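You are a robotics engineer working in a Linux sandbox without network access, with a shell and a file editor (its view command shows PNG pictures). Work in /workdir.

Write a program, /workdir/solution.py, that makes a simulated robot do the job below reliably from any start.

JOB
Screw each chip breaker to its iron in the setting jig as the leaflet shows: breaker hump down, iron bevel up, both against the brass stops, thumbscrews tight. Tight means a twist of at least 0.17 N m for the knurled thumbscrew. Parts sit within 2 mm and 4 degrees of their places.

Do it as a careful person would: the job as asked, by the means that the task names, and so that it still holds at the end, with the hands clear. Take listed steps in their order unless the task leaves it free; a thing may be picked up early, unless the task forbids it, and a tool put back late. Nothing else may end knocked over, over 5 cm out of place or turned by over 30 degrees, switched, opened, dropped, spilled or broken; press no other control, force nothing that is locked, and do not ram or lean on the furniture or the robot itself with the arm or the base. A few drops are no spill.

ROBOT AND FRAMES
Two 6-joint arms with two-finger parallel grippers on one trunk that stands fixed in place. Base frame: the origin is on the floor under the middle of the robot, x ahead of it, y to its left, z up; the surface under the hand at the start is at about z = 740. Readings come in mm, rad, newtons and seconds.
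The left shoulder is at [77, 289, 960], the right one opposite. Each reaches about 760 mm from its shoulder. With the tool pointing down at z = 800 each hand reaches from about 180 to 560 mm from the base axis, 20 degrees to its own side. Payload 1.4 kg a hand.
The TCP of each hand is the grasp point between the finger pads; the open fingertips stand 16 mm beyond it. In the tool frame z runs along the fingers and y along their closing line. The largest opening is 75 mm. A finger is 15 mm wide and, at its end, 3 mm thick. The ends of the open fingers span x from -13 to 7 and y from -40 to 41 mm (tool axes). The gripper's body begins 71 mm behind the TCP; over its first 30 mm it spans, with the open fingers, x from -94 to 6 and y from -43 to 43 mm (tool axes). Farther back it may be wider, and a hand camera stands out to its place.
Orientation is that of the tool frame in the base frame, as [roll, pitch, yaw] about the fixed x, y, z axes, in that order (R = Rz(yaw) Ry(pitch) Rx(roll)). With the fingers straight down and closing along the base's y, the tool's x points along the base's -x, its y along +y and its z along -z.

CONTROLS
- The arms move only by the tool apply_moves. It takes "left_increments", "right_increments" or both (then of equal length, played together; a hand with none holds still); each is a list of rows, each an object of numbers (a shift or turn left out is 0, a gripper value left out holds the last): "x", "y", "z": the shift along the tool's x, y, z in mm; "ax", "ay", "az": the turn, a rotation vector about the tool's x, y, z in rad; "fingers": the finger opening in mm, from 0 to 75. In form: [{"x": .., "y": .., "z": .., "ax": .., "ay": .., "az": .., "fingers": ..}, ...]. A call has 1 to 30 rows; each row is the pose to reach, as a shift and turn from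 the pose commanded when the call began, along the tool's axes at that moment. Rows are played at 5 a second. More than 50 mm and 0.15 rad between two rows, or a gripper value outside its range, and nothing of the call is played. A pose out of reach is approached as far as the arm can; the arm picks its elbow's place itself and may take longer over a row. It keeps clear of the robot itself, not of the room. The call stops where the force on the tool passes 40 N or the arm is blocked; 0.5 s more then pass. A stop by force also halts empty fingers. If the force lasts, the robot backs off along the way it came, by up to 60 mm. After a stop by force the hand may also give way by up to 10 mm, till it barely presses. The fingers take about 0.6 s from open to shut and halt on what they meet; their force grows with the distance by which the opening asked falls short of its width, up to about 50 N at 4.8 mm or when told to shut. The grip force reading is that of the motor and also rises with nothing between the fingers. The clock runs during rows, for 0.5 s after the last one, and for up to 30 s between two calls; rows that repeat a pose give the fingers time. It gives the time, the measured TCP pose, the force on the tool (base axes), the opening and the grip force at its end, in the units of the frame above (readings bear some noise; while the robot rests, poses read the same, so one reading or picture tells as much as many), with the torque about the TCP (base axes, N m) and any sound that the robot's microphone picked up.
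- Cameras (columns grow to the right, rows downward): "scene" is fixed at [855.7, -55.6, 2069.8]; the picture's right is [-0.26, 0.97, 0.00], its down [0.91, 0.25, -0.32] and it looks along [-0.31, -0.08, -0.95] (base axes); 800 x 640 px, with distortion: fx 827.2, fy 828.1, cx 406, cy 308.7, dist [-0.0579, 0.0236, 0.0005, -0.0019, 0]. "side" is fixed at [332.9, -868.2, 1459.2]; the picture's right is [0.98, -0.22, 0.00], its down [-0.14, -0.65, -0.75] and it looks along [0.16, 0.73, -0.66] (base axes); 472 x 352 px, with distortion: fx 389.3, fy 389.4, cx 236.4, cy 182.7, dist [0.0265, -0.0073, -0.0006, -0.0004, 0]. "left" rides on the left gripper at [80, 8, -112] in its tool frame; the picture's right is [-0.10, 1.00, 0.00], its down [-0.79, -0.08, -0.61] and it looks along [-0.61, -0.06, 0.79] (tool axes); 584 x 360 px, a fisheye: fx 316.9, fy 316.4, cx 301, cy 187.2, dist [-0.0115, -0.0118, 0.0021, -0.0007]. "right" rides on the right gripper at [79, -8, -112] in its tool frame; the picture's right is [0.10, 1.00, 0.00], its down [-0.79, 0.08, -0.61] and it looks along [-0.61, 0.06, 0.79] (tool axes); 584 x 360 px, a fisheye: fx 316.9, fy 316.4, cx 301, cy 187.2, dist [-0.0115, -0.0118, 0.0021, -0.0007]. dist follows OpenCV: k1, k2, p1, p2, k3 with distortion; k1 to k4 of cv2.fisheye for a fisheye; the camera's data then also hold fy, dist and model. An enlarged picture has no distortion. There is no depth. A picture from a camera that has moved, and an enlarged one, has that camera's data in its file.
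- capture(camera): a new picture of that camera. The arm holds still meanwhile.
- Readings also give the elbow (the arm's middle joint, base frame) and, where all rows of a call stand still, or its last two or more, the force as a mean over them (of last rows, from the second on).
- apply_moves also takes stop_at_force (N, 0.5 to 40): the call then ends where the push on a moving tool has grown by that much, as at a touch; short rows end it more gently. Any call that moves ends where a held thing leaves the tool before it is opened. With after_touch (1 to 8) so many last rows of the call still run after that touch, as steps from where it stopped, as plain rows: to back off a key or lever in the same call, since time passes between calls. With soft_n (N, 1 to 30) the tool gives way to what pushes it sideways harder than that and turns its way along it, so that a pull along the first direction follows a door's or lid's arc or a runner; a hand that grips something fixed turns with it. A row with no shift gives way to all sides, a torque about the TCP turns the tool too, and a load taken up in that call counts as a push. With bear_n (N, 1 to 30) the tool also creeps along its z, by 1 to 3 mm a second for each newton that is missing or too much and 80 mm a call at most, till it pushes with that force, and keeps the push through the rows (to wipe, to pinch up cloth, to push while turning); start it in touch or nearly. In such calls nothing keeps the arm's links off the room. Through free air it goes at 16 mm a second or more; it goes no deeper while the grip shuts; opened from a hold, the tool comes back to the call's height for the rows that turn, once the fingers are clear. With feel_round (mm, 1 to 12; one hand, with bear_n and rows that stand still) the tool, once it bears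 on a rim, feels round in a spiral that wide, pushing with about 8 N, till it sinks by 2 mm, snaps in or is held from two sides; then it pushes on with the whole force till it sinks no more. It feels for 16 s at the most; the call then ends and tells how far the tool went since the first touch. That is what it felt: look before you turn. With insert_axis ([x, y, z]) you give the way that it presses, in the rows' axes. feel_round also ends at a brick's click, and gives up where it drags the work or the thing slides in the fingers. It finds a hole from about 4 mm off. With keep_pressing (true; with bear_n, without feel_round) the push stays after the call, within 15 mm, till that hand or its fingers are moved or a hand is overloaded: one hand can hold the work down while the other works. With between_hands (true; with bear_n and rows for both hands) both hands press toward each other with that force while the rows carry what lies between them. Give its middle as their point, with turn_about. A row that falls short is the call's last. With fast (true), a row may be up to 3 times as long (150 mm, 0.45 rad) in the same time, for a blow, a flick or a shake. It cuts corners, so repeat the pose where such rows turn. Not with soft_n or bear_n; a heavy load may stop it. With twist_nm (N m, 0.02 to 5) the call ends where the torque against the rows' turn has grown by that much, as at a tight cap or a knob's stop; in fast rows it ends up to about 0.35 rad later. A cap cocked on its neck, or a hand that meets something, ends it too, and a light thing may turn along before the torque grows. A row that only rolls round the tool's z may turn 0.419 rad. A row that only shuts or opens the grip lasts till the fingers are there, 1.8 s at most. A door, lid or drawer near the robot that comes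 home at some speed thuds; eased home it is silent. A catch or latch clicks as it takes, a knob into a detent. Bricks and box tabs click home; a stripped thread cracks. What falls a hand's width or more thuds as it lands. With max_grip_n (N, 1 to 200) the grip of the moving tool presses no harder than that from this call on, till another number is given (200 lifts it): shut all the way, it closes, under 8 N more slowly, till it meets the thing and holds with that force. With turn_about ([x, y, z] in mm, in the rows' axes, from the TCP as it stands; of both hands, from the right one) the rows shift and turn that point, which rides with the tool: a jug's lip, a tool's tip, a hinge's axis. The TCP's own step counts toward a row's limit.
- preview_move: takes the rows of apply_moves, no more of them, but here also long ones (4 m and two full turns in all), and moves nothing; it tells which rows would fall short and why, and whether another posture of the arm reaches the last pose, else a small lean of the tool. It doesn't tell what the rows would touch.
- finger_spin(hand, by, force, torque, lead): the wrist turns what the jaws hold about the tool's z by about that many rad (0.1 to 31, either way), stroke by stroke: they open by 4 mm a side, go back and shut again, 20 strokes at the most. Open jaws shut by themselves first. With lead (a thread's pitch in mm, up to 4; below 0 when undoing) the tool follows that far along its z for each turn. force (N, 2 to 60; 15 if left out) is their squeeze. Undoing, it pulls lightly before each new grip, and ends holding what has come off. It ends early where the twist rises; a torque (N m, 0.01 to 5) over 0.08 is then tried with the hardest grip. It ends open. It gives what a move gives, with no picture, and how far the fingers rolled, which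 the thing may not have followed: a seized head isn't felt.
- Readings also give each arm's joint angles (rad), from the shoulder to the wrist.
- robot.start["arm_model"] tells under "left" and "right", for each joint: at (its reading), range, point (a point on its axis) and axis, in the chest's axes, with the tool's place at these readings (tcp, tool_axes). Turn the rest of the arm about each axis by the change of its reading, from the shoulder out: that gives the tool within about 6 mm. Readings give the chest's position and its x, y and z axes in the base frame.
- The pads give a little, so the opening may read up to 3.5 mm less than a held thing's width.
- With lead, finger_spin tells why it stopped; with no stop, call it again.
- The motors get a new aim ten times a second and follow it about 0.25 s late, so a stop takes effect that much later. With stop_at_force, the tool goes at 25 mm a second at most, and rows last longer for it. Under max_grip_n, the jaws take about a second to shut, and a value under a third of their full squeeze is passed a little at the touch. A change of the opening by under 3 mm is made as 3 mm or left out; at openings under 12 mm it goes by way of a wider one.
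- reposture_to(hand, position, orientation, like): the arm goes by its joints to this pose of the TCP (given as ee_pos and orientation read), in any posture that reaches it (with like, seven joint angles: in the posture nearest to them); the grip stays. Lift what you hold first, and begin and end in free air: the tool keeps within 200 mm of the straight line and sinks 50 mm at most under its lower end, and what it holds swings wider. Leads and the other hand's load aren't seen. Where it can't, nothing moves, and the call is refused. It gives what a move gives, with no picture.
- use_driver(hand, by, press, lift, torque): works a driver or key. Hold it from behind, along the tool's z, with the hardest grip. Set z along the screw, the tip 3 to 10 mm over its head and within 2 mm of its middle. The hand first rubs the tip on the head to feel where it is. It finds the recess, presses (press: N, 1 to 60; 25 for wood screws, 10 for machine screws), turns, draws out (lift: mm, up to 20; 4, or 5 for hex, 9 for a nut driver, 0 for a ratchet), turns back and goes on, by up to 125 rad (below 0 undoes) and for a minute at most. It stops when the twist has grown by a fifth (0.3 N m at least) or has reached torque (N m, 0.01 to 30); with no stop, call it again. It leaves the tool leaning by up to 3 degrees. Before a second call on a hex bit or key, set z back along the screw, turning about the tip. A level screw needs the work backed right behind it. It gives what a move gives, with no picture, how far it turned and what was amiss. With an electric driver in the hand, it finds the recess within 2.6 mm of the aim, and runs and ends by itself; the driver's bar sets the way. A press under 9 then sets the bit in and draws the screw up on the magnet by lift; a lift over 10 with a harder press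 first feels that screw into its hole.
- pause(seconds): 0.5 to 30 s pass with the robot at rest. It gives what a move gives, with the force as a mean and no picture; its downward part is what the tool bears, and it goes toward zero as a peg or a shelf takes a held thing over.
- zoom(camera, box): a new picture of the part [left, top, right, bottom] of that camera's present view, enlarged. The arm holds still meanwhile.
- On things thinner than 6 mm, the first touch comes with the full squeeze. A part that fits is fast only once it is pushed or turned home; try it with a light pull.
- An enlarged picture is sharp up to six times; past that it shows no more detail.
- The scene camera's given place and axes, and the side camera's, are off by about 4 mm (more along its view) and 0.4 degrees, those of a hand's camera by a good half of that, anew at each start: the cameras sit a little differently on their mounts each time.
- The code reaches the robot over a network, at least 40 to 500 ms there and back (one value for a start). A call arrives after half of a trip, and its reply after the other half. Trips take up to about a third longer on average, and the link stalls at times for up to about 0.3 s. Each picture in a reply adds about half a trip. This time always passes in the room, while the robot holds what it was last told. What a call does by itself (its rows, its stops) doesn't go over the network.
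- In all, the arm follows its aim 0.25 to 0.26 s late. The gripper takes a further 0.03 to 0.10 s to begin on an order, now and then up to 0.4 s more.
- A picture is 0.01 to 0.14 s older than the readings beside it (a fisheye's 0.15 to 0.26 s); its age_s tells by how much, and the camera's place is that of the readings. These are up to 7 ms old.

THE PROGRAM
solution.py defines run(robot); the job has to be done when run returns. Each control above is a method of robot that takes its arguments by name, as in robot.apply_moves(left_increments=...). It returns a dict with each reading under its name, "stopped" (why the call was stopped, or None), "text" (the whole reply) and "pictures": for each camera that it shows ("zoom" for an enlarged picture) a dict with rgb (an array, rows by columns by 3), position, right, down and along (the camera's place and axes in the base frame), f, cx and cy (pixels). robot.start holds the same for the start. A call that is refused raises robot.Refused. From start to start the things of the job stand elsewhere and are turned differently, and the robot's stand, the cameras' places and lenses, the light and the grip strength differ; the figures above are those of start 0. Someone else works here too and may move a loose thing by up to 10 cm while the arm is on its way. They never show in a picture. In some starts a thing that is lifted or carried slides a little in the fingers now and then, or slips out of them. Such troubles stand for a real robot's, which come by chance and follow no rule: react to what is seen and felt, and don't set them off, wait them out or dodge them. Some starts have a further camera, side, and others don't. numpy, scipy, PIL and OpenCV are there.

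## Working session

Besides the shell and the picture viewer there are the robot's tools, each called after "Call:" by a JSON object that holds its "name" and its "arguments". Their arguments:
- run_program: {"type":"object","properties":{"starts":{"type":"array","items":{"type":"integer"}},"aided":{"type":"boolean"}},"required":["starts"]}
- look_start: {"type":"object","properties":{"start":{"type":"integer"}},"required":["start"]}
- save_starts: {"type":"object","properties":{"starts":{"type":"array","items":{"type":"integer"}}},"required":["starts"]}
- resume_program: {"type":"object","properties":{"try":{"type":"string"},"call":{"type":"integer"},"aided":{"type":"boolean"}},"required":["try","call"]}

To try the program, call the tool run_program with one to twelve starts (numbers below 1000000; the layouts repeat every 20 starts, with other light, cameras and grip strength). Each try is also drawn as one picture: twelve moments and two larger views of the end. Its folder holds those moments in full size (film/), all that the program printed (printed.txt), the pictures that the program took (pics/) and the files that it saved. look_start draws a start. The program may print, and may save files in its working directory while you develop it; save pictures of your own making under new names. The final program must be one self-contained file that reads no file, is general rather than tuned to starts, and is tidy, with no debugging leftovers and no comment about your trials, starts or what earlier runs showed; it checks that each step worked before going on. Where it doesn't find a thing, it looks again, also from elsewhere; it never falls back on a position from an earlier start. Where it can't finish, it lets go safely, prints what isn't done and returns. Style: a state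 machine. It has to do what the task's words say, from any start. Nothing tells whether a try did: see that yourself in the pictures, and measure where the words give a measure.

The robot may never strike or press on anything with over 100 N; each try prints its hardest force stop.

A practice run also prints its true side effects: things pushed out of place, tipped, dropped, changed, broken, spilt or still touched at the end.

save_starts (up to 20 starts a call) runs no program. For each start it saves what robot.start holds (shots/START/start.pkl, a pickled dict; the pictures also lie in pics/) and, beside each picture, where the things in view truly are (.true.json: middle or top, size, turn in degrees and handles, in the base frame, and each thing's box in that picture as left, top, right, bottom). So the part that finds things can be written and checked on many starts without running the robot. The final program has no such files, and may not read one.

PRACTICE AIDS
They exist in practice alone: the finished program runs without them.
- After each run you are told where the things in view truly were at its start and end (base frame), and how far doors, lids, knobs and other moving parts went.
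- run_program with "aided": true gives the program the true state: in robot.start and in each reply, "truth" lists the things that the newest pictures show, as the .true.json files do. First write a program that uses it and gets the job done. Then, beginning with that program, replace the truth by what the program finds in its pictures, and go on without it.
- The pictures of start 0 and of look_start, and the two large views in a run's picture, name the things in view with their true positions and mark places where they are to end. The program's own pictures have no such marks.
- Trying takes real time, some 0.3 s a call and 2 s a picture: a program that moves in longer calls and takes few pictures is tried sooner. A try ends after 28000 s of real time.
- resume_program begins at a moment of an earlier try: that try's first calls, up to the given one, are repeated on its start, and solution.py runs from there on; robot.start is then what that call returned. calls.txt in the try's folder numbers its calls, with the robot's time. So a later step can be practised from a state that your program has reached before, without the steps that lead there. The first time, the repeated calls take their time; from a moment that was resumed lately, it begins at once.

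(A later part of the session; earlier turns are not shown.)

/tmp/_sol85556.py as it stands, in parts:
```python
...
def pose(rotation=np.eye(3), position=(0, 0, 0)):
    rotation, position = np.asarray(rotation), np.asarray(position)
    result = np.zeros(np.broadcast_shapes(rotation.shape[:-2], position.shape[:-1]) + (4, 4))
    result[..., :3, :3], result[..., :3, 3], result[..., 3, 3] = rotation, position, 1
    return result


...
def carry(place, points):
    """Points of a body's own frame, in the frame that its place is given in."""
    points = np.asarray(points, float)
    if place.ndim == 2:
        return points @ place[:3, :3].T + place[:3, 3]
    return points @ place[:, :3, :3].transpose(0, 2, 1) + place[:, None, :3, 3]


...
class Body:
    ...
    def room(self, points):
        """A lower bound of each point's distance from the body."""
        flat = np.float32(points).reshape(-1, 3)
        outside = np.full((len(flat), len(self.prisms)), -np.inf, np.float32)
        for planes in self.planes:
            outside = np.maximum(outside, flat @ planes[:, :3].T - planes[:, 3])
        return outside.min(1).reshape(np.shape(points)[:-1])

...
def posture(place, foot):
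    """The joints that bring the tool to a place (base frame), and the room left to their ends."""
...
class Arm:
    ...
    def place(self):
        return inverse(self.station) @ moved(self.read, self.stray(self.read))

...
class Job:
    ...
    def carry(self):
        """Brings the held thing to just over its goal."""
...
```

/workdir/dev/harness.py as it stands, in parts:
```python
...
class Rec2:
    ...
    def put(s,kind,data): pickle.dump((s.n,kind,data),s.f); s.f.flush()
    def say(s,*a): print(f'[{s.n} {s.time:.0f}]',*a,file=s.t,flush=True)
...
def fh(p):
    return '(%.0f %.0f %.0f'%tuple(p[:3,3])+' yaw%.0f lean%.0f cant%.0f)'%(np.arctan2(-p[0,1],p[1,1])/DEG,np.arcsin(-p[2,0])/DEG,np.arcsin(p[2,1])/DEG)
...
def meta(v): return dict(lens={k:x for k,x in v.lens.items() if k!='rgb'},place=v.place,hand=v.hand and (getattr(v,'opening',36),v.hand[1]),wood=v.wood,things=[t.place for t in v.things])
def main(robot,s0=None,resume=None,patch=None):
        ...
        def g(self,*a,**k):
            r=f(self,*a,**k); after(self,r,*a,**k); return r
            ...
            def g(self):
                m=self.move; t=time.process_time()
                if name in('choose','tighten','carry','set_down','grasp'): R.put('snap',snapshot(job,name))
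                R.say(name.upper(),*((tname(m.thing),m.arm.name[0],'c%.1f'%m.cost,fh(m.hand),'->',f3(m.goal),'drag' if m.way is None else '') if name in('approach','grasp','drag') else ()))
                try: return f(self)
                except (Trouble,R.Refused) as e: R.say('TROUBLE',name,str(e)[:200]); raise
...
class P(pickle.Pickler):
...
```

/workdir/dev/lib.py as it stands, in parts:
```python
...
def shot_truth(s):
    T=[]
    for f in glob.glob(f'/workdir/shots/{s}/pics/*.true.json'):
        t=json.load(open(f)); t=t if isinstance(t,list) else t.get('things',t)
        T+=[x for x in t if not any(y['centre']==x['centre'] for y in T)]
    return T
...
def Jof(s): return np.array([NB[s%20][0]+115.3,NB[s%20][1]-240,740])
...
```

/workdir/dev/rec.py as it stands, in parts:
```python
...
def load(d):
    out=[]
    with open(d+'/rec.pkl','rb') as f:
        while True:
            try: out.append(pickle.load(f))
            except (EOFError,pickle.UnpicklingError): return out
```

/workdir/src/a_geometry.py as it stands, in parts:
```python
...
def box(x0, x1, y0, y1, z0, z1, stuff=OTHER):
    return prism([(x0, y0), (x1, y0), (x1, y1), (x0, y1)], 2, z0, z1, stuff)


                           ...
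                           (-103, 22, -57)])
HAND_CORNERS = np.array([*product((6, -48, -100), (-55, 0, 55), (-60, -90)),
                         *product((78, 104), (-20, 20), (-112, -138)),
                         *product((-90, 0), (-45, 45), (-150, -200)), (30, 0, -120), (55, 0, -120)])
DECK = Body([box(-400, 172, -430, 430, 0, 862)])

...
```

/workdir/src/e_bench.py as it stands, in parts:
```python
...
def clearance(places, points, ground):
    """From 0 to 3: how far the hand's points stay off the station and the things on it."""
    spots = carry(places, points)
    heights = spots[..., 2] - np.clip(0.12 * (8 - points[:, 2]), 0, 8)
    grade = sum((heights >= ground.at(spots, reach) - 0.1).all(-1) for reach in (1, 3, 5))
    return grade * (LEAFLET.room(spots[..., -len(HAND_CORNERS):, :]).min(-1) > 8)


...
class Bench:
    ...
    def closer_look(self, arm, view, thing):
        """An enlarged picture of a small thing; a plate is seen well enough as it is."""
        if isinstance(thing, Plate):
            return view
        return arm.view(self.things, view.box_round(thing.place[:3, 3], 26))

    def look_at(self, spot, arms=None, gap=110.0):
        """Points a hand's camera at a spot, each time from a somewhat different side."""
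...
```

View /workdir/v/s.png

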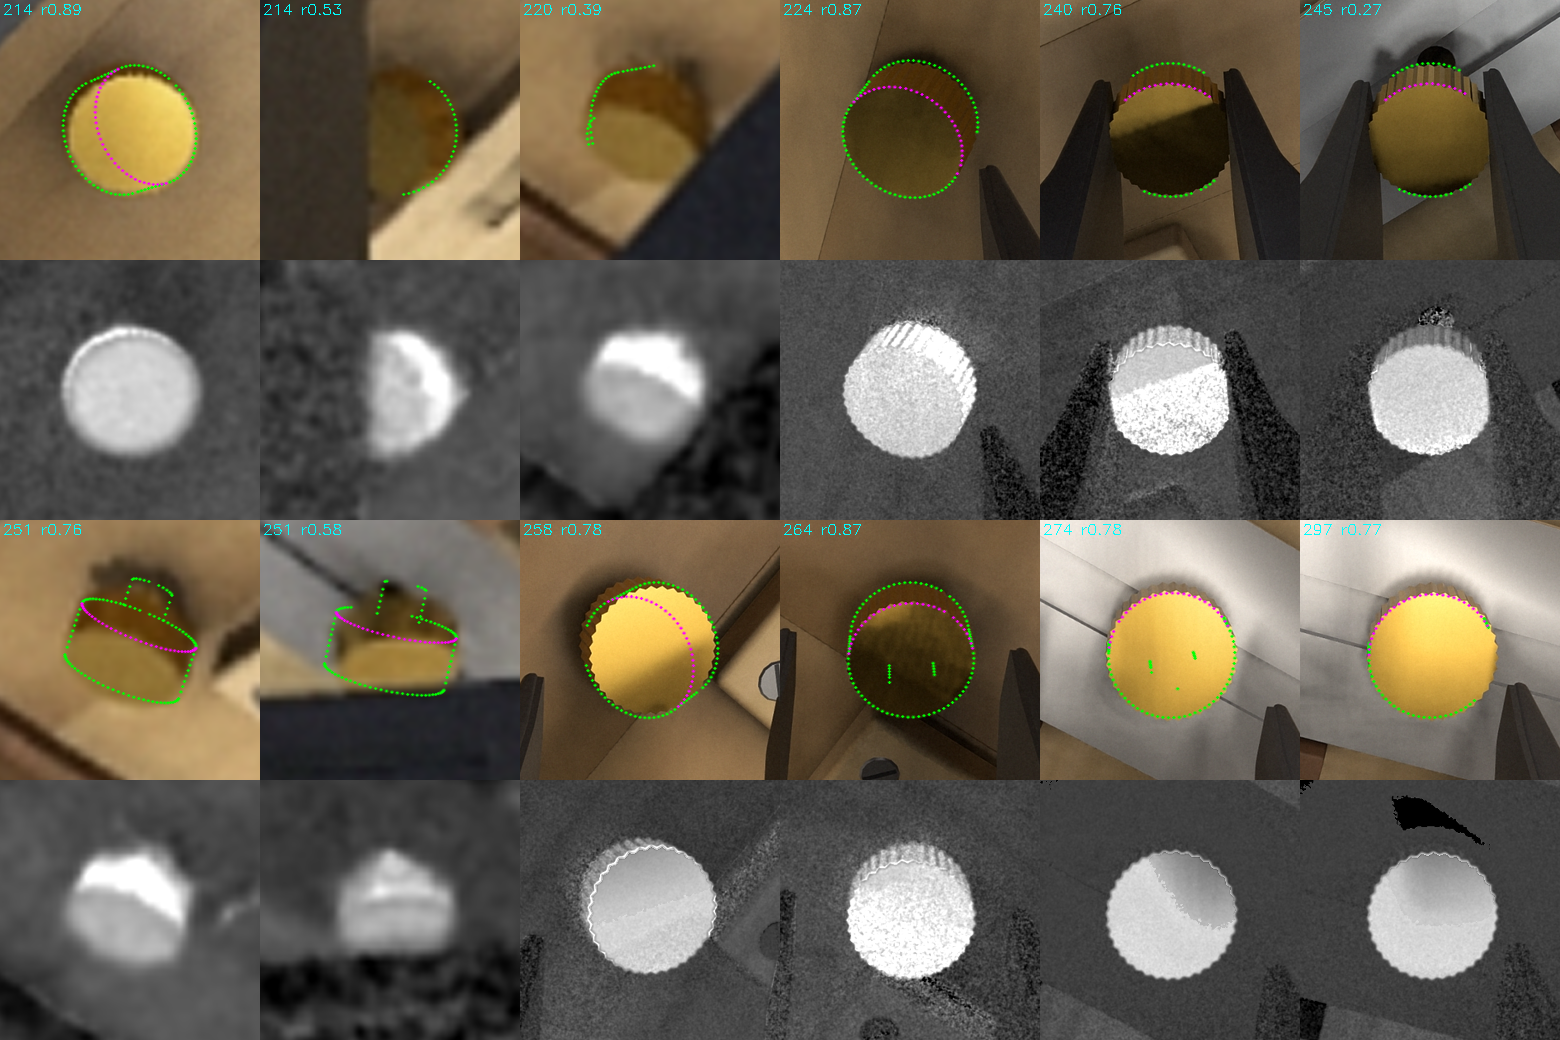

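```bash
cd /workdir/dev; cat > t7.py <<'E'
from harness import *
L=load('/workdir/runs/019_start3'); import re
def rd(r,h): return pose(Rotation.from_euler('xyz',r[h+'_orientation']).as_matrix(),r[h+'_ee_pos'])
prev=None
for n,k,x in L:
    if k=='call' and 'left_ee_pos' in x[2]:
        r=x[2]
        for h in('left','right'):
            key=h+' hand out of reach, approached as far as the arm can'
            if key in r:
                T=rd(r,h); foot=np.array([60,300*(1 if h=='left' else -1),960.]); P=posture(T,foot)
                print(n,h[0],r[key][:6],len(x[1][h+'_increments']),fh(rd(prev,h)),'->',fh(T),'cam',carry(T,[90,0,-125]).round(),'wr',P.points[4].round(),'kn',P.points[3].round(),'deck %.0f'%DECK.room(carry(T,HAND_CORNERS)).min())
        prev=r
E
python3 t7.py | cut -c1-220 | head -18
```

```text
215 l row 2  11 (195 30 859 yaw-44 lean6 cant-0) -> (192 12 858 yaw-43 lean7 cant-0) cam [117.  84. 972.] wr [ 210.   -3. 1029.] kn [ 207.    5. 1102.] deck 55
218 l row 1  8 (192 12 858 yaw-43 lean7 cant-0) -> (192 12 858 yaw-43 lean7 cant-0) cam [116.  84. 971.] wr [ 210.   -3. 1029.] kn [ 206.    5. 1102.] deck 55
221 l row 4  11 (194 28 859 yaw-30 lean6 cant-1) -> (184 -37 859 yaw-25 lean10 cant-1) cam [ 84.  12. 966.] wr [ 197.  -40. 1031.] kn [ 193.  -30. 1104.] deck 54
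249 l row 19 22 (398 -86 816 yaw61 lean-8 cant-1) -> (186 41 854 yaw-38 lean19 cant-1) cam [ 87. 120. 942.] wr [ 177.   51. 1026.] kn [ 167.   71. 1096.] deck 46
252 l row 5  11 (193 27 861 yaw-30 lean6 cant-1) -> (182 -75 860 yaw-37 lean14 cant-1) cam [ 90.  -2. 960.] wr [ 187.  -74. 1033.] kn [ 182.  -59. 1105.] deck 54
253 l row 1  7 (182 -75 860 yaw-37 lean14 cant-1) -> (182 -75 860 yaw-37 lean14 cant-1) cam [ 90.  -2. 960.] wr [ 187.  -74. 1032.] kn [ 182.  -59. 1104.] deck 54
277 r row 11 13 (400 -91 819 yaw-66 lean-16 cant-1) -> (183 42 853 yaw-31 lean17 cant-1) cam [ 78. 107. 945.] wr [ 178.   50. 1025.] kn [ 180.   56. 1099.] deck 46
386 l row 9  14 (241 -102 816 yaw13 lean-4 cant-15) -> (187 18 847 yaw-33 lean16 cant-4) cam [ 89.  88. 943.] wr [ 191.   29. 1019.] kn [ 183.   46. 1090.] deck 38
478 l row 13 15 (401 -13 815 yaw27 lean21 cant0) -> (186 47 854 yaw-41 lean21 cant-1) cam [ 90. 133. 939.] wr [ 175.   62. 1026.] kn [ 164.   84. 1095.] deck 45
481 l row 5  10 (194 32 859 yaw-44 lean6 cant-0) -> (186 -73 860 yaw-52 lean14 cant-1) cam [115.  21. 959.] wr [ 189.  -73. 1032.] kn [ 184.  -56. 1104.] deck 53
482 l row 1  12 (186 -73 860 yaw-52 lean14 cant-1) -> (186 -71 859 yaw-52 lean14 cant-1) cam [114.  22. 958.] wr [ 188.  -72. 1031.] kn [ 182.  -55. 1103.] deck 53
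490 l row 4  11 (196 30 860 yaw-44 lean6 cant-0) -> (185 -44 862 yaw-34 lean11 cant-1) cam [ 93.  21. 968.] wr [ 196.  -47. 1034.] kn [ 191.  -36. 1107.] deck 57
493 l row 3  11 (198 32 859 yaw-74 lean6 cant0) -> (193 -2 861 yaw-67 lean8 cant-0) cam [151.  98. 972.] wr [ 201.  -19. 1033.] kn [ 197.   -9. 1106.] deck 58
496 l row 7  11 (222 25 854 yaw1 lean-9 cant-0) -> (176 -152 859 yaw-12 lean15 cant-2) cam [  59. -125.  956.] wr [ 176. -147. 1031.] kn [ 173. -137. 1104.] deck 51
```

View /workdir/shots/3/pics/000_side.png

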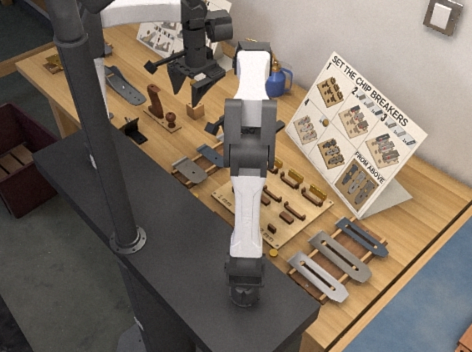

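```bash
cd /workdir; python3 - <<'E'
p='src/a_geometry.py'; s=open(p).read()
s=s.replace('''HAND_CORNERS = np.array([*product((6, -48, -100), (-55, 0, 55), (-60, -90)),
''','''HAND_CORNERS = np.array([*product((6, -48, -100), (-55, 0, 55), (-60, -90)),
                         *product((7,), (-35, 35), (16, -10, -35)), (-35, -35, -20), (-35, 35, -20),
''').replace("box(-400, 172,","box(-400, 168,")
open(p,'w').write(s)
p='src/e_bench.py'; s=open(p).read()
s=s.replace("LEAFLET.room(spots[..., -len(HAND_CORNERS):, :]).min(-1) > 8","LEAFLET.room(carry(places, HAND_CORNERS)).min(-1) > 8")
open(p,'w').write(s)
E
cat > solution.py <<'E'
import sys; sys.path.insert(0,'/workdir/dev')
from harness import *
def patch(job,R):
    B=job.bench; s0=int(os.getcwd().split('start')[-1])
    def choose():
        T=[t for t in R.start['truth'] if 'thumb' in t['name']]
        T=[t for t in shot_truth(s0%20) if 'thumb' in t['name']]
        for t,S in zip(T,B.screws): S.place=pose(position=np.array(t['centre'])-Jof(s0)+3*Z)
        for i,(t,S) in enumerate(zip(T,B.screws)):
            for k,gap in enumerate((110,90,70,60,50)):
                B.chance=type('C',(),{'random':staticmethod(lambda n,g=np.random.default_rng(k+7*i+s0):3*g.random(n))})
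                try:
                    a,v=B.look_at(S.place[:3,3],None if k else B.arms,gap); z=B.closer_look(a,v,S); R.put('data',dict(plain=meta(v),zoom=meta(z),screw=i,truth=t,J=Jof(s0),ok=v.matched))
                except Trouble as e: R.say('TROUBLE',e)
    job.choose=choose
def run(robot): main(robot,patch=patch)
E
```

```text
(no output)
```

Call:
{"name": "run_program", "arguments": {"starts": [21,45,69,90,12,118], "aided": true}}

```text
start 21: the program ran to its end; ended at 392 s after 177 calls; force stops 0; side effects: none; picture: runs/020_start21/film.png
truly, at the start (base frame, mm): narrow chip breaker middle [510.0, 160.0, 756.0], turned -90.0 degrees; narrow plane iron middle [600.0, -348.0, 757.0], turned -93.0 degrees; medium chip breaker middle [600.0, 160.0, 756.0], turned -90.0 degrees; medium plane iron middle [430.0, -353.0, 757.0], turned -90.0 degrees; wide chip breaker middle [420.0, 160.0, 756.0], turned -90.0 degrees; wide plane iron middle [510.0, -350.0, 757.0], turned -90.0 degrees; knurled thumbscrew middle [397.0, -40.0, 748.0], turned -102.0 degrees; knurled thumbscrew middle [337.0, 18.0, 749.0], turned -60.0 degrees; knurled thumbscrew middle [329.0, -149.0, 748.0], turned -54.0 degrees; plane knob middle [510.0, 370.0, 774.0], turned -90.0 degrees; plane frog middle [395.0, 432.0, 752.0], turned -90.0 degrees; knurled handle bolt middle [610.0, 365.0, 812.0], turned -90.0 degrees; plane handle middle [510.0, 456.0, 805.0], turned -90.0 degrees
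truly, at the end (base frame, mm): narrow chip breaker middle [510.0, 160.0, 756.0], turned -90.0 degrees; narrow plane iron middle [600.0, -348.0, 757.0], turned -93.0 degrees; medium chip breaker middle [600.0, 160.0, 756.0], turned -90.0 degrees; medium plane iron middle [430.0, -353.0, 757.0], turned -90.0 degrees; wide chip breaker middle [420.0, 160.0, 756.0], turned -90.0 degrees; wide plane iron middle [510.0, -350.0, 757.0], turned -90.0 degrees; knurled thumbscrew middle [397.0, -40.0, 748.0], turned -102.0 degrees; knurled thumbscrew middle [337.0, 18.0, 749.0], turned -60.0 degrees; knurled thumbscrew middle [329.0, -149.0, 748.0], turned -54.0 degrees; plane frog middle [395.0, 432.0, 752.0], turned -90.0 degrees; steel knob ring middle [385.0, 560.0, 744.0], turned -90.0 degrees; plane handle middle [510.0, 456.0, 805.0], turned -90.0 degrees; plane knob middle [510.0, 370.0, 774.0], turned -90.0 degrees; knurled handle bolt middle [610.0, 365.0, 812.0], turned -90.0 degrees; grey plane body middle [510.0, 690.0, 776.0], turned -90.0 degrees
get_bearings: no hand can be brought to look there
get_bearings: no hand can be brought to look there
get_bearings: no hand can be brought to look there
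get_bearings: no hand can be brought to look there
get_bearings: no hand can be brought to look there
get_bearings: no hand can be brought to look there
get_bearings: no hand can be brought to look there
get_bearings: no hand can be brought to look there
get_bearings: no hand can be brought to look there
get_bearings: no hand can be brought to look there
get_bearings: no hand can be brought to look there
get_bearings: no hand can be brought to look there
get_bearings: no hand can be brought to look there
get_bearings: no hand can be brought to look there
get_bearings: no hand can be brought to look there
get_bearings: no hand can be brought to look there
get_bearings: no hand can be brought to look there
get_bearings: no hand can be brought to look there
get_bearings: no hand can be brought to look there
get_bearings: no hand can be brought to look there
get_bearings: no hand can be brought to look there
get_bearings: no hand can be brought to look there
get_bearings: no hand can be brought to look there
get_bearings: no hand can be brought to look there
get_bearings: no hand can be brought to look there
Not done: the narrow chip breaker isn't in its place; the medium chip breaker isn't in its place; the wide chip breaker isn't in its place; the narrow iron isn't in its place; the medium iron isn't in its place; the wide iron isn't in its place; no thumbscrew is tight in the narrow bay; no thumbscrew is tight in the medium bay; no thumbscrew is tight in the wide bay

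start 45: the program ran to its end; ended at 103 s after 62 calls; force stops 0; side effects: none; picture: runs/020_start45/film.png
truly, at the start (base frame, mm): narrow chip breaker middle [410.0, 110.0, 756.0], turned -90.0 degrees; narrow plane iron middle [500.0, -400.0, 757.0], turned -90.0 degrees; medium chip breaker middle [500.0, 110.0, 756.0], turned -90.0 degrees; medium plane iron middle [320.0, -400.0, 757.0], turned -90.0 degrees; wide chip breaker middle [320.0, 110.0, 756.0], turned -90.0 degrees; wide plane iron middle [410.0, -400.0, 757.0], turned -90.0 degrees; knurled thumbscrew middle [299.0, 7.0, 748.0], turned 52.0 degrees; knurled thumbscrew middle [231.0, -62.0, 748.0], turned 91.0 degrees; knurled thumbscrew middle [255.0, -187.0, 756.0], turned -90.0 degrees; plane knob middle [410.0, 320.0, 774.0], turned -90.0 degrees; knurled handle bolt middle [510.0, 315.0, 812.0], turned -90.0 degrees; plane handle middle [410.0, 406.0, 805.0], turned -90.0 degrees; plane frog middle [295.0, 382.0, 752.0], turned -90.0 degrees; chip breaker leaflet middle [655.0, -219.0, 873.0], turned -92.0 degrees
truly, at the end (base frame, mm): narrow chip breaker middle [410.0, 110.0, 756.0], turned -90.0 degrees; narrow plane iron middle [500.0, -400.0, 757.0], turned -90.0 degrees; medium chip breaker middle [500.0, 110.0, 756.0], turned -90.0 degrees; medium plane iron middle [320.0, -400.0, 757.0], turned -90.0 degrees; wide chip breaker middle [320.0, 110.0, 756.0], turned -90.0 degrees; wide plane iron middle [410.0, -400.0, 757.0], turned -90.0 degrees; knurled thumbscrew middle [299.0, 7.0, 748.0], turned 52.0 degrees; knurled thumbscrew middle [231.0, -62.0, 748.0], turned 91.0 degrees; knurled thumbscrew middle [255.0, -187.0, 756.0], turned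 -90.0 degrees; plane frog middle [295.0, 382.0, 752.0], turned -90.0 degrees; steel knob ring middle [285.0, 510.0, 744.0], turned -90.0 degrees; plane handle middle [410.0, 406.0, 805.0], turned -90.0 degrees; plane knob middle [410.0, 320.0, 774.0], turned -90.0 degrees; knurled handle bolt middle [510.0, 315.0, 812.0], turned -90.0 degrees; grey plane body middle [410.0, 640.0, 776.0], turned -90.0 degrees; chip breaker leaflet middle [655.0, -219.0, 873.0], turned -92.0 degrees
Not done: the narrow chip breaker isn't in its place; the medium chip breaker isn't in its place; the wide chip breaker isn't in its place; the narrow iron isn't in its place; the medium iron isn't in its place; the wide iron isn't in its place; no thumbscrew is tight in the narrow bay; no thumbscrew is tight in the medium bay; no thumbscrew is tight in the wide bay

start 69: the program ran to its end; ended at 104 s after 62 calls; force stops 0; side effects: none; picture: runs/020_start69/film.png
truly, at the start (base frame, mm): narrow chip breaker middle [410.0, 160.0, 756.0], turned -90.0 degrees; narrow plane iron middle [500.0, -350.0, 757.0], turned -90.0 degrees; medium chip breaker middle [500.0, 160.0, 756.0], turned -90.0 degrees; medium plane iron middle [320.0, -350.0, 757.0], turned -90.0 degrees; wide chip breaker middle [320.0, 160.0, 756.0], turned -90.0 degrees; wide plane iron middle [410.0, -350.0, 757.0], turned -90.0 degrees; knurled thumbscrew middle [245.0, 91.0, 749.0], turned 84.0 degrees; knurled thumbscrew middle [290.0, -76.0, 751.0], turned -85.0 degrees; knurled thumbscrew middle [275.0, -226.0, 749.0], turned 16.0 degrees; plane knob middle [410.0, 370.0, 774.0], turned -90.0 degrees; knurled handle bolt middle [510.0, 365.0, 812.0], turned -90.0 degrees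; plane handle middle [410.0, 456.0, 805.0], turned -90.0 degrees; plane frog middle [295.0, 432.0, 752.0], turned -90.0 degrees; chip breaker leaflet middle [680.0, -44.0, 873.0], turned -91.0 degrees; steel knob ring middle [285.0, 560.0, 744.0], turned -90.0 degrees
truly, at the end (base frame, mm): narrow chip breaker middle [410.0, 160.0, 756.0], turned -90.0 degrees; narrow plane iron middle [500.0, -350.0, 757.0], turned -90.0 degrees; medium chip breaker middle [500.0, 160.0, 756.0], turned -90.0 degrees; medium plane iron middle [320.0, -350.0, 757.0], turned -90.0 degrees; wide chip breaker middle [320.0, 160.0, 756.0], turned -90.0 degrees; wide plane iron middle [410.0, -350.0, 757.0], turned -90.0 degrees; knurled thumbscrew middle [245.0, 91.0, 749.0], turned 84.0 degrees; knurled thumbscrew middle [290.0, -76.0, 751.0], turned -85.0 degrees; knurled thumbscrew middle [275.0, -226.0, 749.0], turned 16.0 degrees; plane frog middle [295.0, 432.0, 752.0], turned -90.0 degrees; plane handle middle [410.0, 456.0, 805.0], turned -90.0 degrees; steel knob ring middle [285.0, 560.0, 744.0], turned -90.0 degrees; plane knob middle [410.0, 370.0, 774.0], turned -90.0 degrees; knurled handle bolt middle [510.0, 365.0, 812.0], turned -90.0 degrees; grey plane body middle [410.0, 690.0, 776.0], turned -90.0 degrees; chip breaker leaflet middle [680.0, -44.0, 873.0], turned -91.0 degrees
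Not done: the narrow chip breaker isn't in its place; the medium chip breaker isn't in its place; the wide chip breaker isn't in its place; the narrow iron isn't in its place; the medium iron isn't in its place; the wide iron isn't in its place; no thumbscrew is tight in the narrow bay; no thumbscrew is tight in the medium bay; no thumbscrew is tight in the wide bay

start 90: the program ran to its end; ended at 15 s after 27 calls; force stops 0; side effects: none; picture: runs/020_start90/film.png
truly, at the start (base frame, mm): narrow chip breaker middle [510.0, 60.0, 756.0], turned -90.0 degrees; narrow plane iron middle [600.0, -450.0, 757.0], turned -90.0 degrees; medium chip breaker middle [600.0, 60.0, 756.0], turned -90.0 degrees; medium plane iron middle [433.0, -439.0, 757.0], turned -92.0 degrees; wide chip breaker middle [420.0, 60.0, 756.0], turned -90.0 degrees; wide plane iron middle [510.0, -450.0, 757.0], turned -90.0 degrees; knurled thumbscrew middle [377.0, -67.0, 749.0], turned 137.0 degrees; knurled thumbscrew middle [385.0, -157.0, 749.0], turned 71.0 degrees; knurled thumbscrew middle [390.0, -233.0, 751.0], turned -99.0 degrees; plane knob middle [510.0, 270.0, 774.0], turned -90.0 degrees; plane frog middle [395.0, 332.0, 752.0], turned -90.0 degrees; plane handle middle [510.0, 356.0, 805.0], turned -90.0 degrees; knurled handle bolt middle [610.0, 265.0, 812.0], turned -90.0 degrees; steel knob ring middle [385.0, 460.0, 744.0], turned -90.0 degrees
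truly, at the end (base frame, mm): narrow chip breaker middle [510.0, 60.0, 756.0], turned -90.0 degrees; narrow plane iron middle [600.0, -450.0, 757.0], turned -90.0 degrees; medium chip breaker middle [600.0, 60.0, 756.0], turned -90.0 degrees; medium plane iron middle [433.0, -439.0, 757.0], turned -92.0 degrees; wide chip breaker middle [420.0, 60.0, 756.0], turned -90.0 degrees; wide plane iron middle [510.0, -450.0, 757.0], turned -90.0 degrees; knurled thumbscrew middle [377.0, -67.0, 749.0], turned 137.0 degrees; knurled thumbscrew middle [385.0, -157.0, 749.0], turned 71.0 degrees; knurled thumbscrew middle [390.0, -233.0, 751.0], turned -99.0 degrees; steel knob ring middle [385.0, 460.0, 744.0], turned -90.0 degrees; plane frog middle [395.0, 332.0, 752.0], turned -90.0 degrees; plane handle middle [510.0, 356.0, 805.0], turned -90.0 degrees; grey plane body middle [510.0, 590.0, 776.0], turned -90.0 degrees; plane knob middle [510.0, 270.0, 774.0], turned -90.0 degrees
get_bearings: no hand can be brought to look there
get_bearings: no hand can be brought to look there
get_bearings: no hand can be brought to look there
get_bearings: no hand can be brought to look there
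get_bearings: no hand can be brought to look there
get_bearings: no hand can be brought to look there
get_bearings: no hand can be brought to look there
get_bearings: no hand can be brought to look there
get_bearings: no hand can be brought to look there
get_bearings: no hand can be brought to look there
get_bearings: no hand can be brought to look there
get_bearings: no hand can be brought to look there
get_bearings: no hand can be brought to look there
get_bearings: no hand can be brought to look there
get_bearings: no hand can be brought to look there
get_bearings: no hand can be brought to look there
get_bearings: no hand can be brought to look there
get_bearings: no hand can be brought to look there
get_bearings: no hand can be brought to look there
get_bearings: no hand can be brought to look there
get_bearings: no hand can be brought to look there
get_bearings: no hand can be brought to look there
get_bearings: no hand can be brought to look there
get_bearings: no hand can be brought to look there
get_bearings: no hand can be brought to look there
Not done: the narrow chip breaker isn't in its place; the medium chip breaker isn't in its place; the wide chip breaker isn't in its place; the narrow iron isn't in its place; the medium iron isn't in its place; the wide iron isn't in its place; no thumbscrew is tight in the narrow bay; no thumbscrew is tight in the medium bay; no thumbscrew is tight in the wide bay

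start 12: the program ran to its end; ended at 386 s after 177 calls; force stops 0; side effects: none; picture: runs/020_start12/film.png
truly, at the start (base frame, mm): narrow chip breaker middle [510.0, 160.0, 756.0], turned -90.0 degrees; narrow plane iron middle [588.0, -350.0, 757.0], turned -92.0 degrees; medium chip breaker middle [600.0, 160.0, 756.0], turned -90.0 degrees; medium plane iron middle [417.0, -335.0, 757.0], turned -89.0 degrees; wide chip breaker middle [420.0, 160.0, 756.0], turned -90.0 degrees; wide plane iron middle [510.0, -350.0, 757.0], turned -90.0 degrees; knurled thumbscrew middle [330.0, 92.0, 749.0], turned -58.0 degrees; knurled thumbscrew middle [331.0, -73.0, 748.0], turned -14.0 degrees; knurled thumbscrew middle [355.0, -137.0, 756.0], turned -90.0 degrees; plane knob middle [510.0, 370.0, 774.0], turned -90.0 degrees; plane frog middle [395.0, 432.0, 752.0], turned -90.0 degrees; plane handle middle [510.0, 456.0, 805.0], turned -90.0 degrees; knurled handle bolt middle [610.0, 365.0, 812.0], turned -90.0 degrees; steel knob ring middle [385.0, 560.0, 744.0], turned -90.0 degrees
truly, at the end (base frame, mm): narrow chip breaker middle [510.0, 160.0, 756.0], turned -90.0 degrees; narrow plane iron middle [588.0, -350.0, 757.0], turned -92.0 degrees; medium chip breaker middle [600.0, 160.0, 756.0], turned -90.0 degrees; medium plane iron middle [417.0, -335.0, 757.0], turned -89.0 degrees; wide chip breaker middle [420.0, 160.0, 756.0], turned -90.0 degrees; wide plane iron middle [510.0, -350.0, 757.0], turned -90.0 degrees; knurled thumbscrew middle [330.0, 92.0, 749.0], turned -58.0 degrees; knurled thumbscrew middle [331.0, -73.0, 748.0], turned -14.0 degrees; knurled thumbscrew middle [355.0, -137.0, 756.0], turned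 -90.0 degrees; plane frog middle [395.0, 432.0, 752.0], turned -90.0 degrees; steel knob ring middle [385.0, 560.0, 744.0], turned -90.0 degrees; plane handle middle [510.0, 456.0, 805.0], turned -90.0 degrees; plane knob middle [510.0, 370.0, 774.0], turned -90.0 degrees; knurled handle bolt middle [610.0, 365.0, 812.0], turned -90.0 degrees; grey plane body middle [510.0, 690.0, 776.0], turned -90.0 degrees
get_bearings: no hand can be brought to look there
get_bearings: no hand can be brought to look there
get_bearings: no hand can be brought to look there
get_bearings: no hand can be brought to look there
get_bearings: no hand can be brought to look there
get_bearings: no hand can be brought to look there
get_bearings: no hand can be brought to look there
get_bearings: no hand can be brought to look there
get_bearings: no hand can be brought to look there
get_bearings: no hand can be brought to look there
get_bearings: no hand can be brought to look there
get_bearings: no hand can be brought to look there
get_bearings: no hand can be brought to look there
get_bearings: no hand can be brought to look there
get_bearings: no hand can be brought to look there
get_bearings: no hand can be brought to look there
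get_bearings: no hand can be brought to look there
get_bearings: no hand can be brought to look there
get_bearings: no hand can be brought to look there
get_bearings: no hand can be brought to look there
get_bearings: no hand can be brought to look there
get_bearings: no hand can be brought to look there
get_bearings: no hand can be brought to look there
get_bearings: no hand can be brought to look there
get_bearings: no hand can be brought to look there
Not done: the narrow chip breaker isn't in its place; the medium chip breaker isn't in its place; the wide chip breaker isn't in its place; the narrow iron isn't in its place; the medium iron isn't in its place; the wide iron isn't in its place; no thumbscrew is tight in the narrow bay; no thumbscrew is tight in the medium bay; no thumbscrew is tight in the wide bay

start 118: the program ran to its end; ended at 397 s after 177 calls; force stops 0; side effects: none; picture: runs/020_start118/film.png
truly, at the start (base frame, mm): narrow chip breaker middle [510.0, 110.0, 756.0], turned -90.0 degrees; narrow plane iron middle [599.0, -399.0, 757.0], turned -92.0 degrees; medium chip breaker middle [600.0, 110.0, 756.0], turned -90.0 degrees; medium plane iron middle [416.0, -400.0, 757.0], turned -90.0 degrees; wide chip breaker middle [420.0, 110.0, 756.0], turned -90.0 degrees; wide plane iron middle [510.0, -400.0, 757.0], turned -90.0 degrees; knurled thumbscrew middle [332.0, 20.0, 749.0], turned -169.0 degrees; knurled thumbscrew middle [379.0, -69.0, 749.0], turned -168.0 degrees; knurled thumbscrew middle [350.0, -279.0, 749.0], turned 132.0 degrees; plane knob middle [510.0, 320.0, 774.0], turned -90.0 degrees; plane frog middle [395.0, 382.0, 752.0], turned -90.0 degrees; plane handle middle [510.0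, 406.0, 805.0], turned -90.0 degrees; knurled handle bolt middle [610.0, 315.0, 812.0], turned -90.0 degrees; steel knob ring middle [385.0, 510.0, 744.0], turned -90.0 degrees
truly, at the end (base frame, mm): narrow chip breaker middle [510.0, 110.0, 756.0], turned -90.0 degrees; narrow plane iron middle [599.0, -399.0, 757.0], turned -92.0 degrees; medium chip breaker middle [600.0, 110.0, 756.0], turned -90.0 degrees; medium plane iron middle [416.0, -400.0, 757.0], turned -90.0 degrees; wide chip breaker middle [420.0, 110.0, 756.0], turned -90.0 degrees; wide plane iron middle [510.0, -400.0, 757.0], turned -90.0 degrees; knurled thumbscrew middle [332.0, 20.0, 749.0], turned -169.0 degrees; knurled thumbscrew middle [379.0, -69.0, 749.0], turned -168.0 degrees; knurled thumbscrew middle [350.0, -279.0, 749.0], turned 132.0 degrees; plane frog middle [395.0, 382.0, 752.0], turned -90.0 degrees; steel knob ring middle [385.0, 510.0, 744.0], turned -90.0 degrees; plane handle middle [510.0, 406.0, 805.0], turned -90.0 degrees; plane knob middle [510.0, 320.0, 774.0], turned -90.0 degrees; grey plane body middle [510.0, 640.0, 776.0], turned -90.0 degrees; knurled handle bolt middle [610.0, 315.0, 812.0], turned -90.0 degrees
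get_bearings: no hand can be brought to look there
get_bearings: no hand can be brought to look there
get_bearings: no hand can be brought to look there
get_bearings: no hand can be brought to look there
get_bearings: no hand can be brought to look there
get_bearings: no hand can be brought to look there
get_bearings: no hand can be brought to look there
get_bearings: no hand can be brought to look there
get_bearings: no hand can be brought to look there
get_bearings: no hand can be brought to look there
get_bearings: no hand can be brought to look there
get_bearings: no hand can be brought to look there
get_bearings: no hand can be brought to look there
get_bearings: no hand can be brought to look there
get_bearings: no hand can be brought to look there
get_bearings: no hand can be brought to look there
get_bearings: no hand can be brought to look there
get_bearings: no hand can be brought to look there
get_bearings: no hand can be brought to look there
get_bearings: no hand can be brought to look there
get_bearings: no hand can be brought to look there
get_bearings: no hand can be brought to look there
get_bearings: no hand can be brought to look there
get_bearings: no hand can be brought to look there
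get_bearings: no hand can be brought to look there
Not done: the narrow chip breaker isn't in its place; the medium chip breaker isn't in its place; the wide chip breaker isn't in its place; the narrow iron isn't in its place; the medium iron isn't in its place; the wide iron isn't in its place; no thumbscrew is tight in the narrow bay; no thumbscrew is tight in the medium bay; no thumbscrew is tight in the wide bay
```

```bash
cd /workdir; ls; wc -l src/*.py dev/*.py; ls runs
```

```text
dev
old
pics
runs
shots
solution.py
src
start0
v
   302 src/a_geometry.py
   277 src/b_vision.py
   308 src/c_things.py
   227 src/d_arm.py
   240 src/e_bench.py
   383 src/f_job.py
    22 dev/ba0.py
    75 dev/ba1.py
    23 dev/ba2.py
    40 dev/ba3.py
   100 dev/base.py
    18 dev/em.py
    35 dev/exp.py
   133 dev/geo.py
    88 dev/geo2.py
   103 dev/harness.py
    36 dev/kin.py
    41 dev/lib.py
    13 dev/mont.py
    18 dev/o1.py
    25 dev/rec.py
    19 dev/sv.py
     6 dev/t1.py
     9 dev/t2.py
    12 dev/t3.py
     9 dev/t4.py
    16 dev/t5.py
    10 dev/t6.py
    13 dev/t7.py
    18 dev/t8.py
    24 dev/t9.py
  2643 total
002_start0
003_start7
004_start0
005_start0
006_start0
007_start1
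007_start17
007_start3
008_start3
009_start3
010_start3
011_start3
012_start3
013_start3
014_start3
015_start3
016_start3
017_start3
018_start0
019_start3
020_start118
020_start12
020_start21
020_start45
020_start69
020_start90
```

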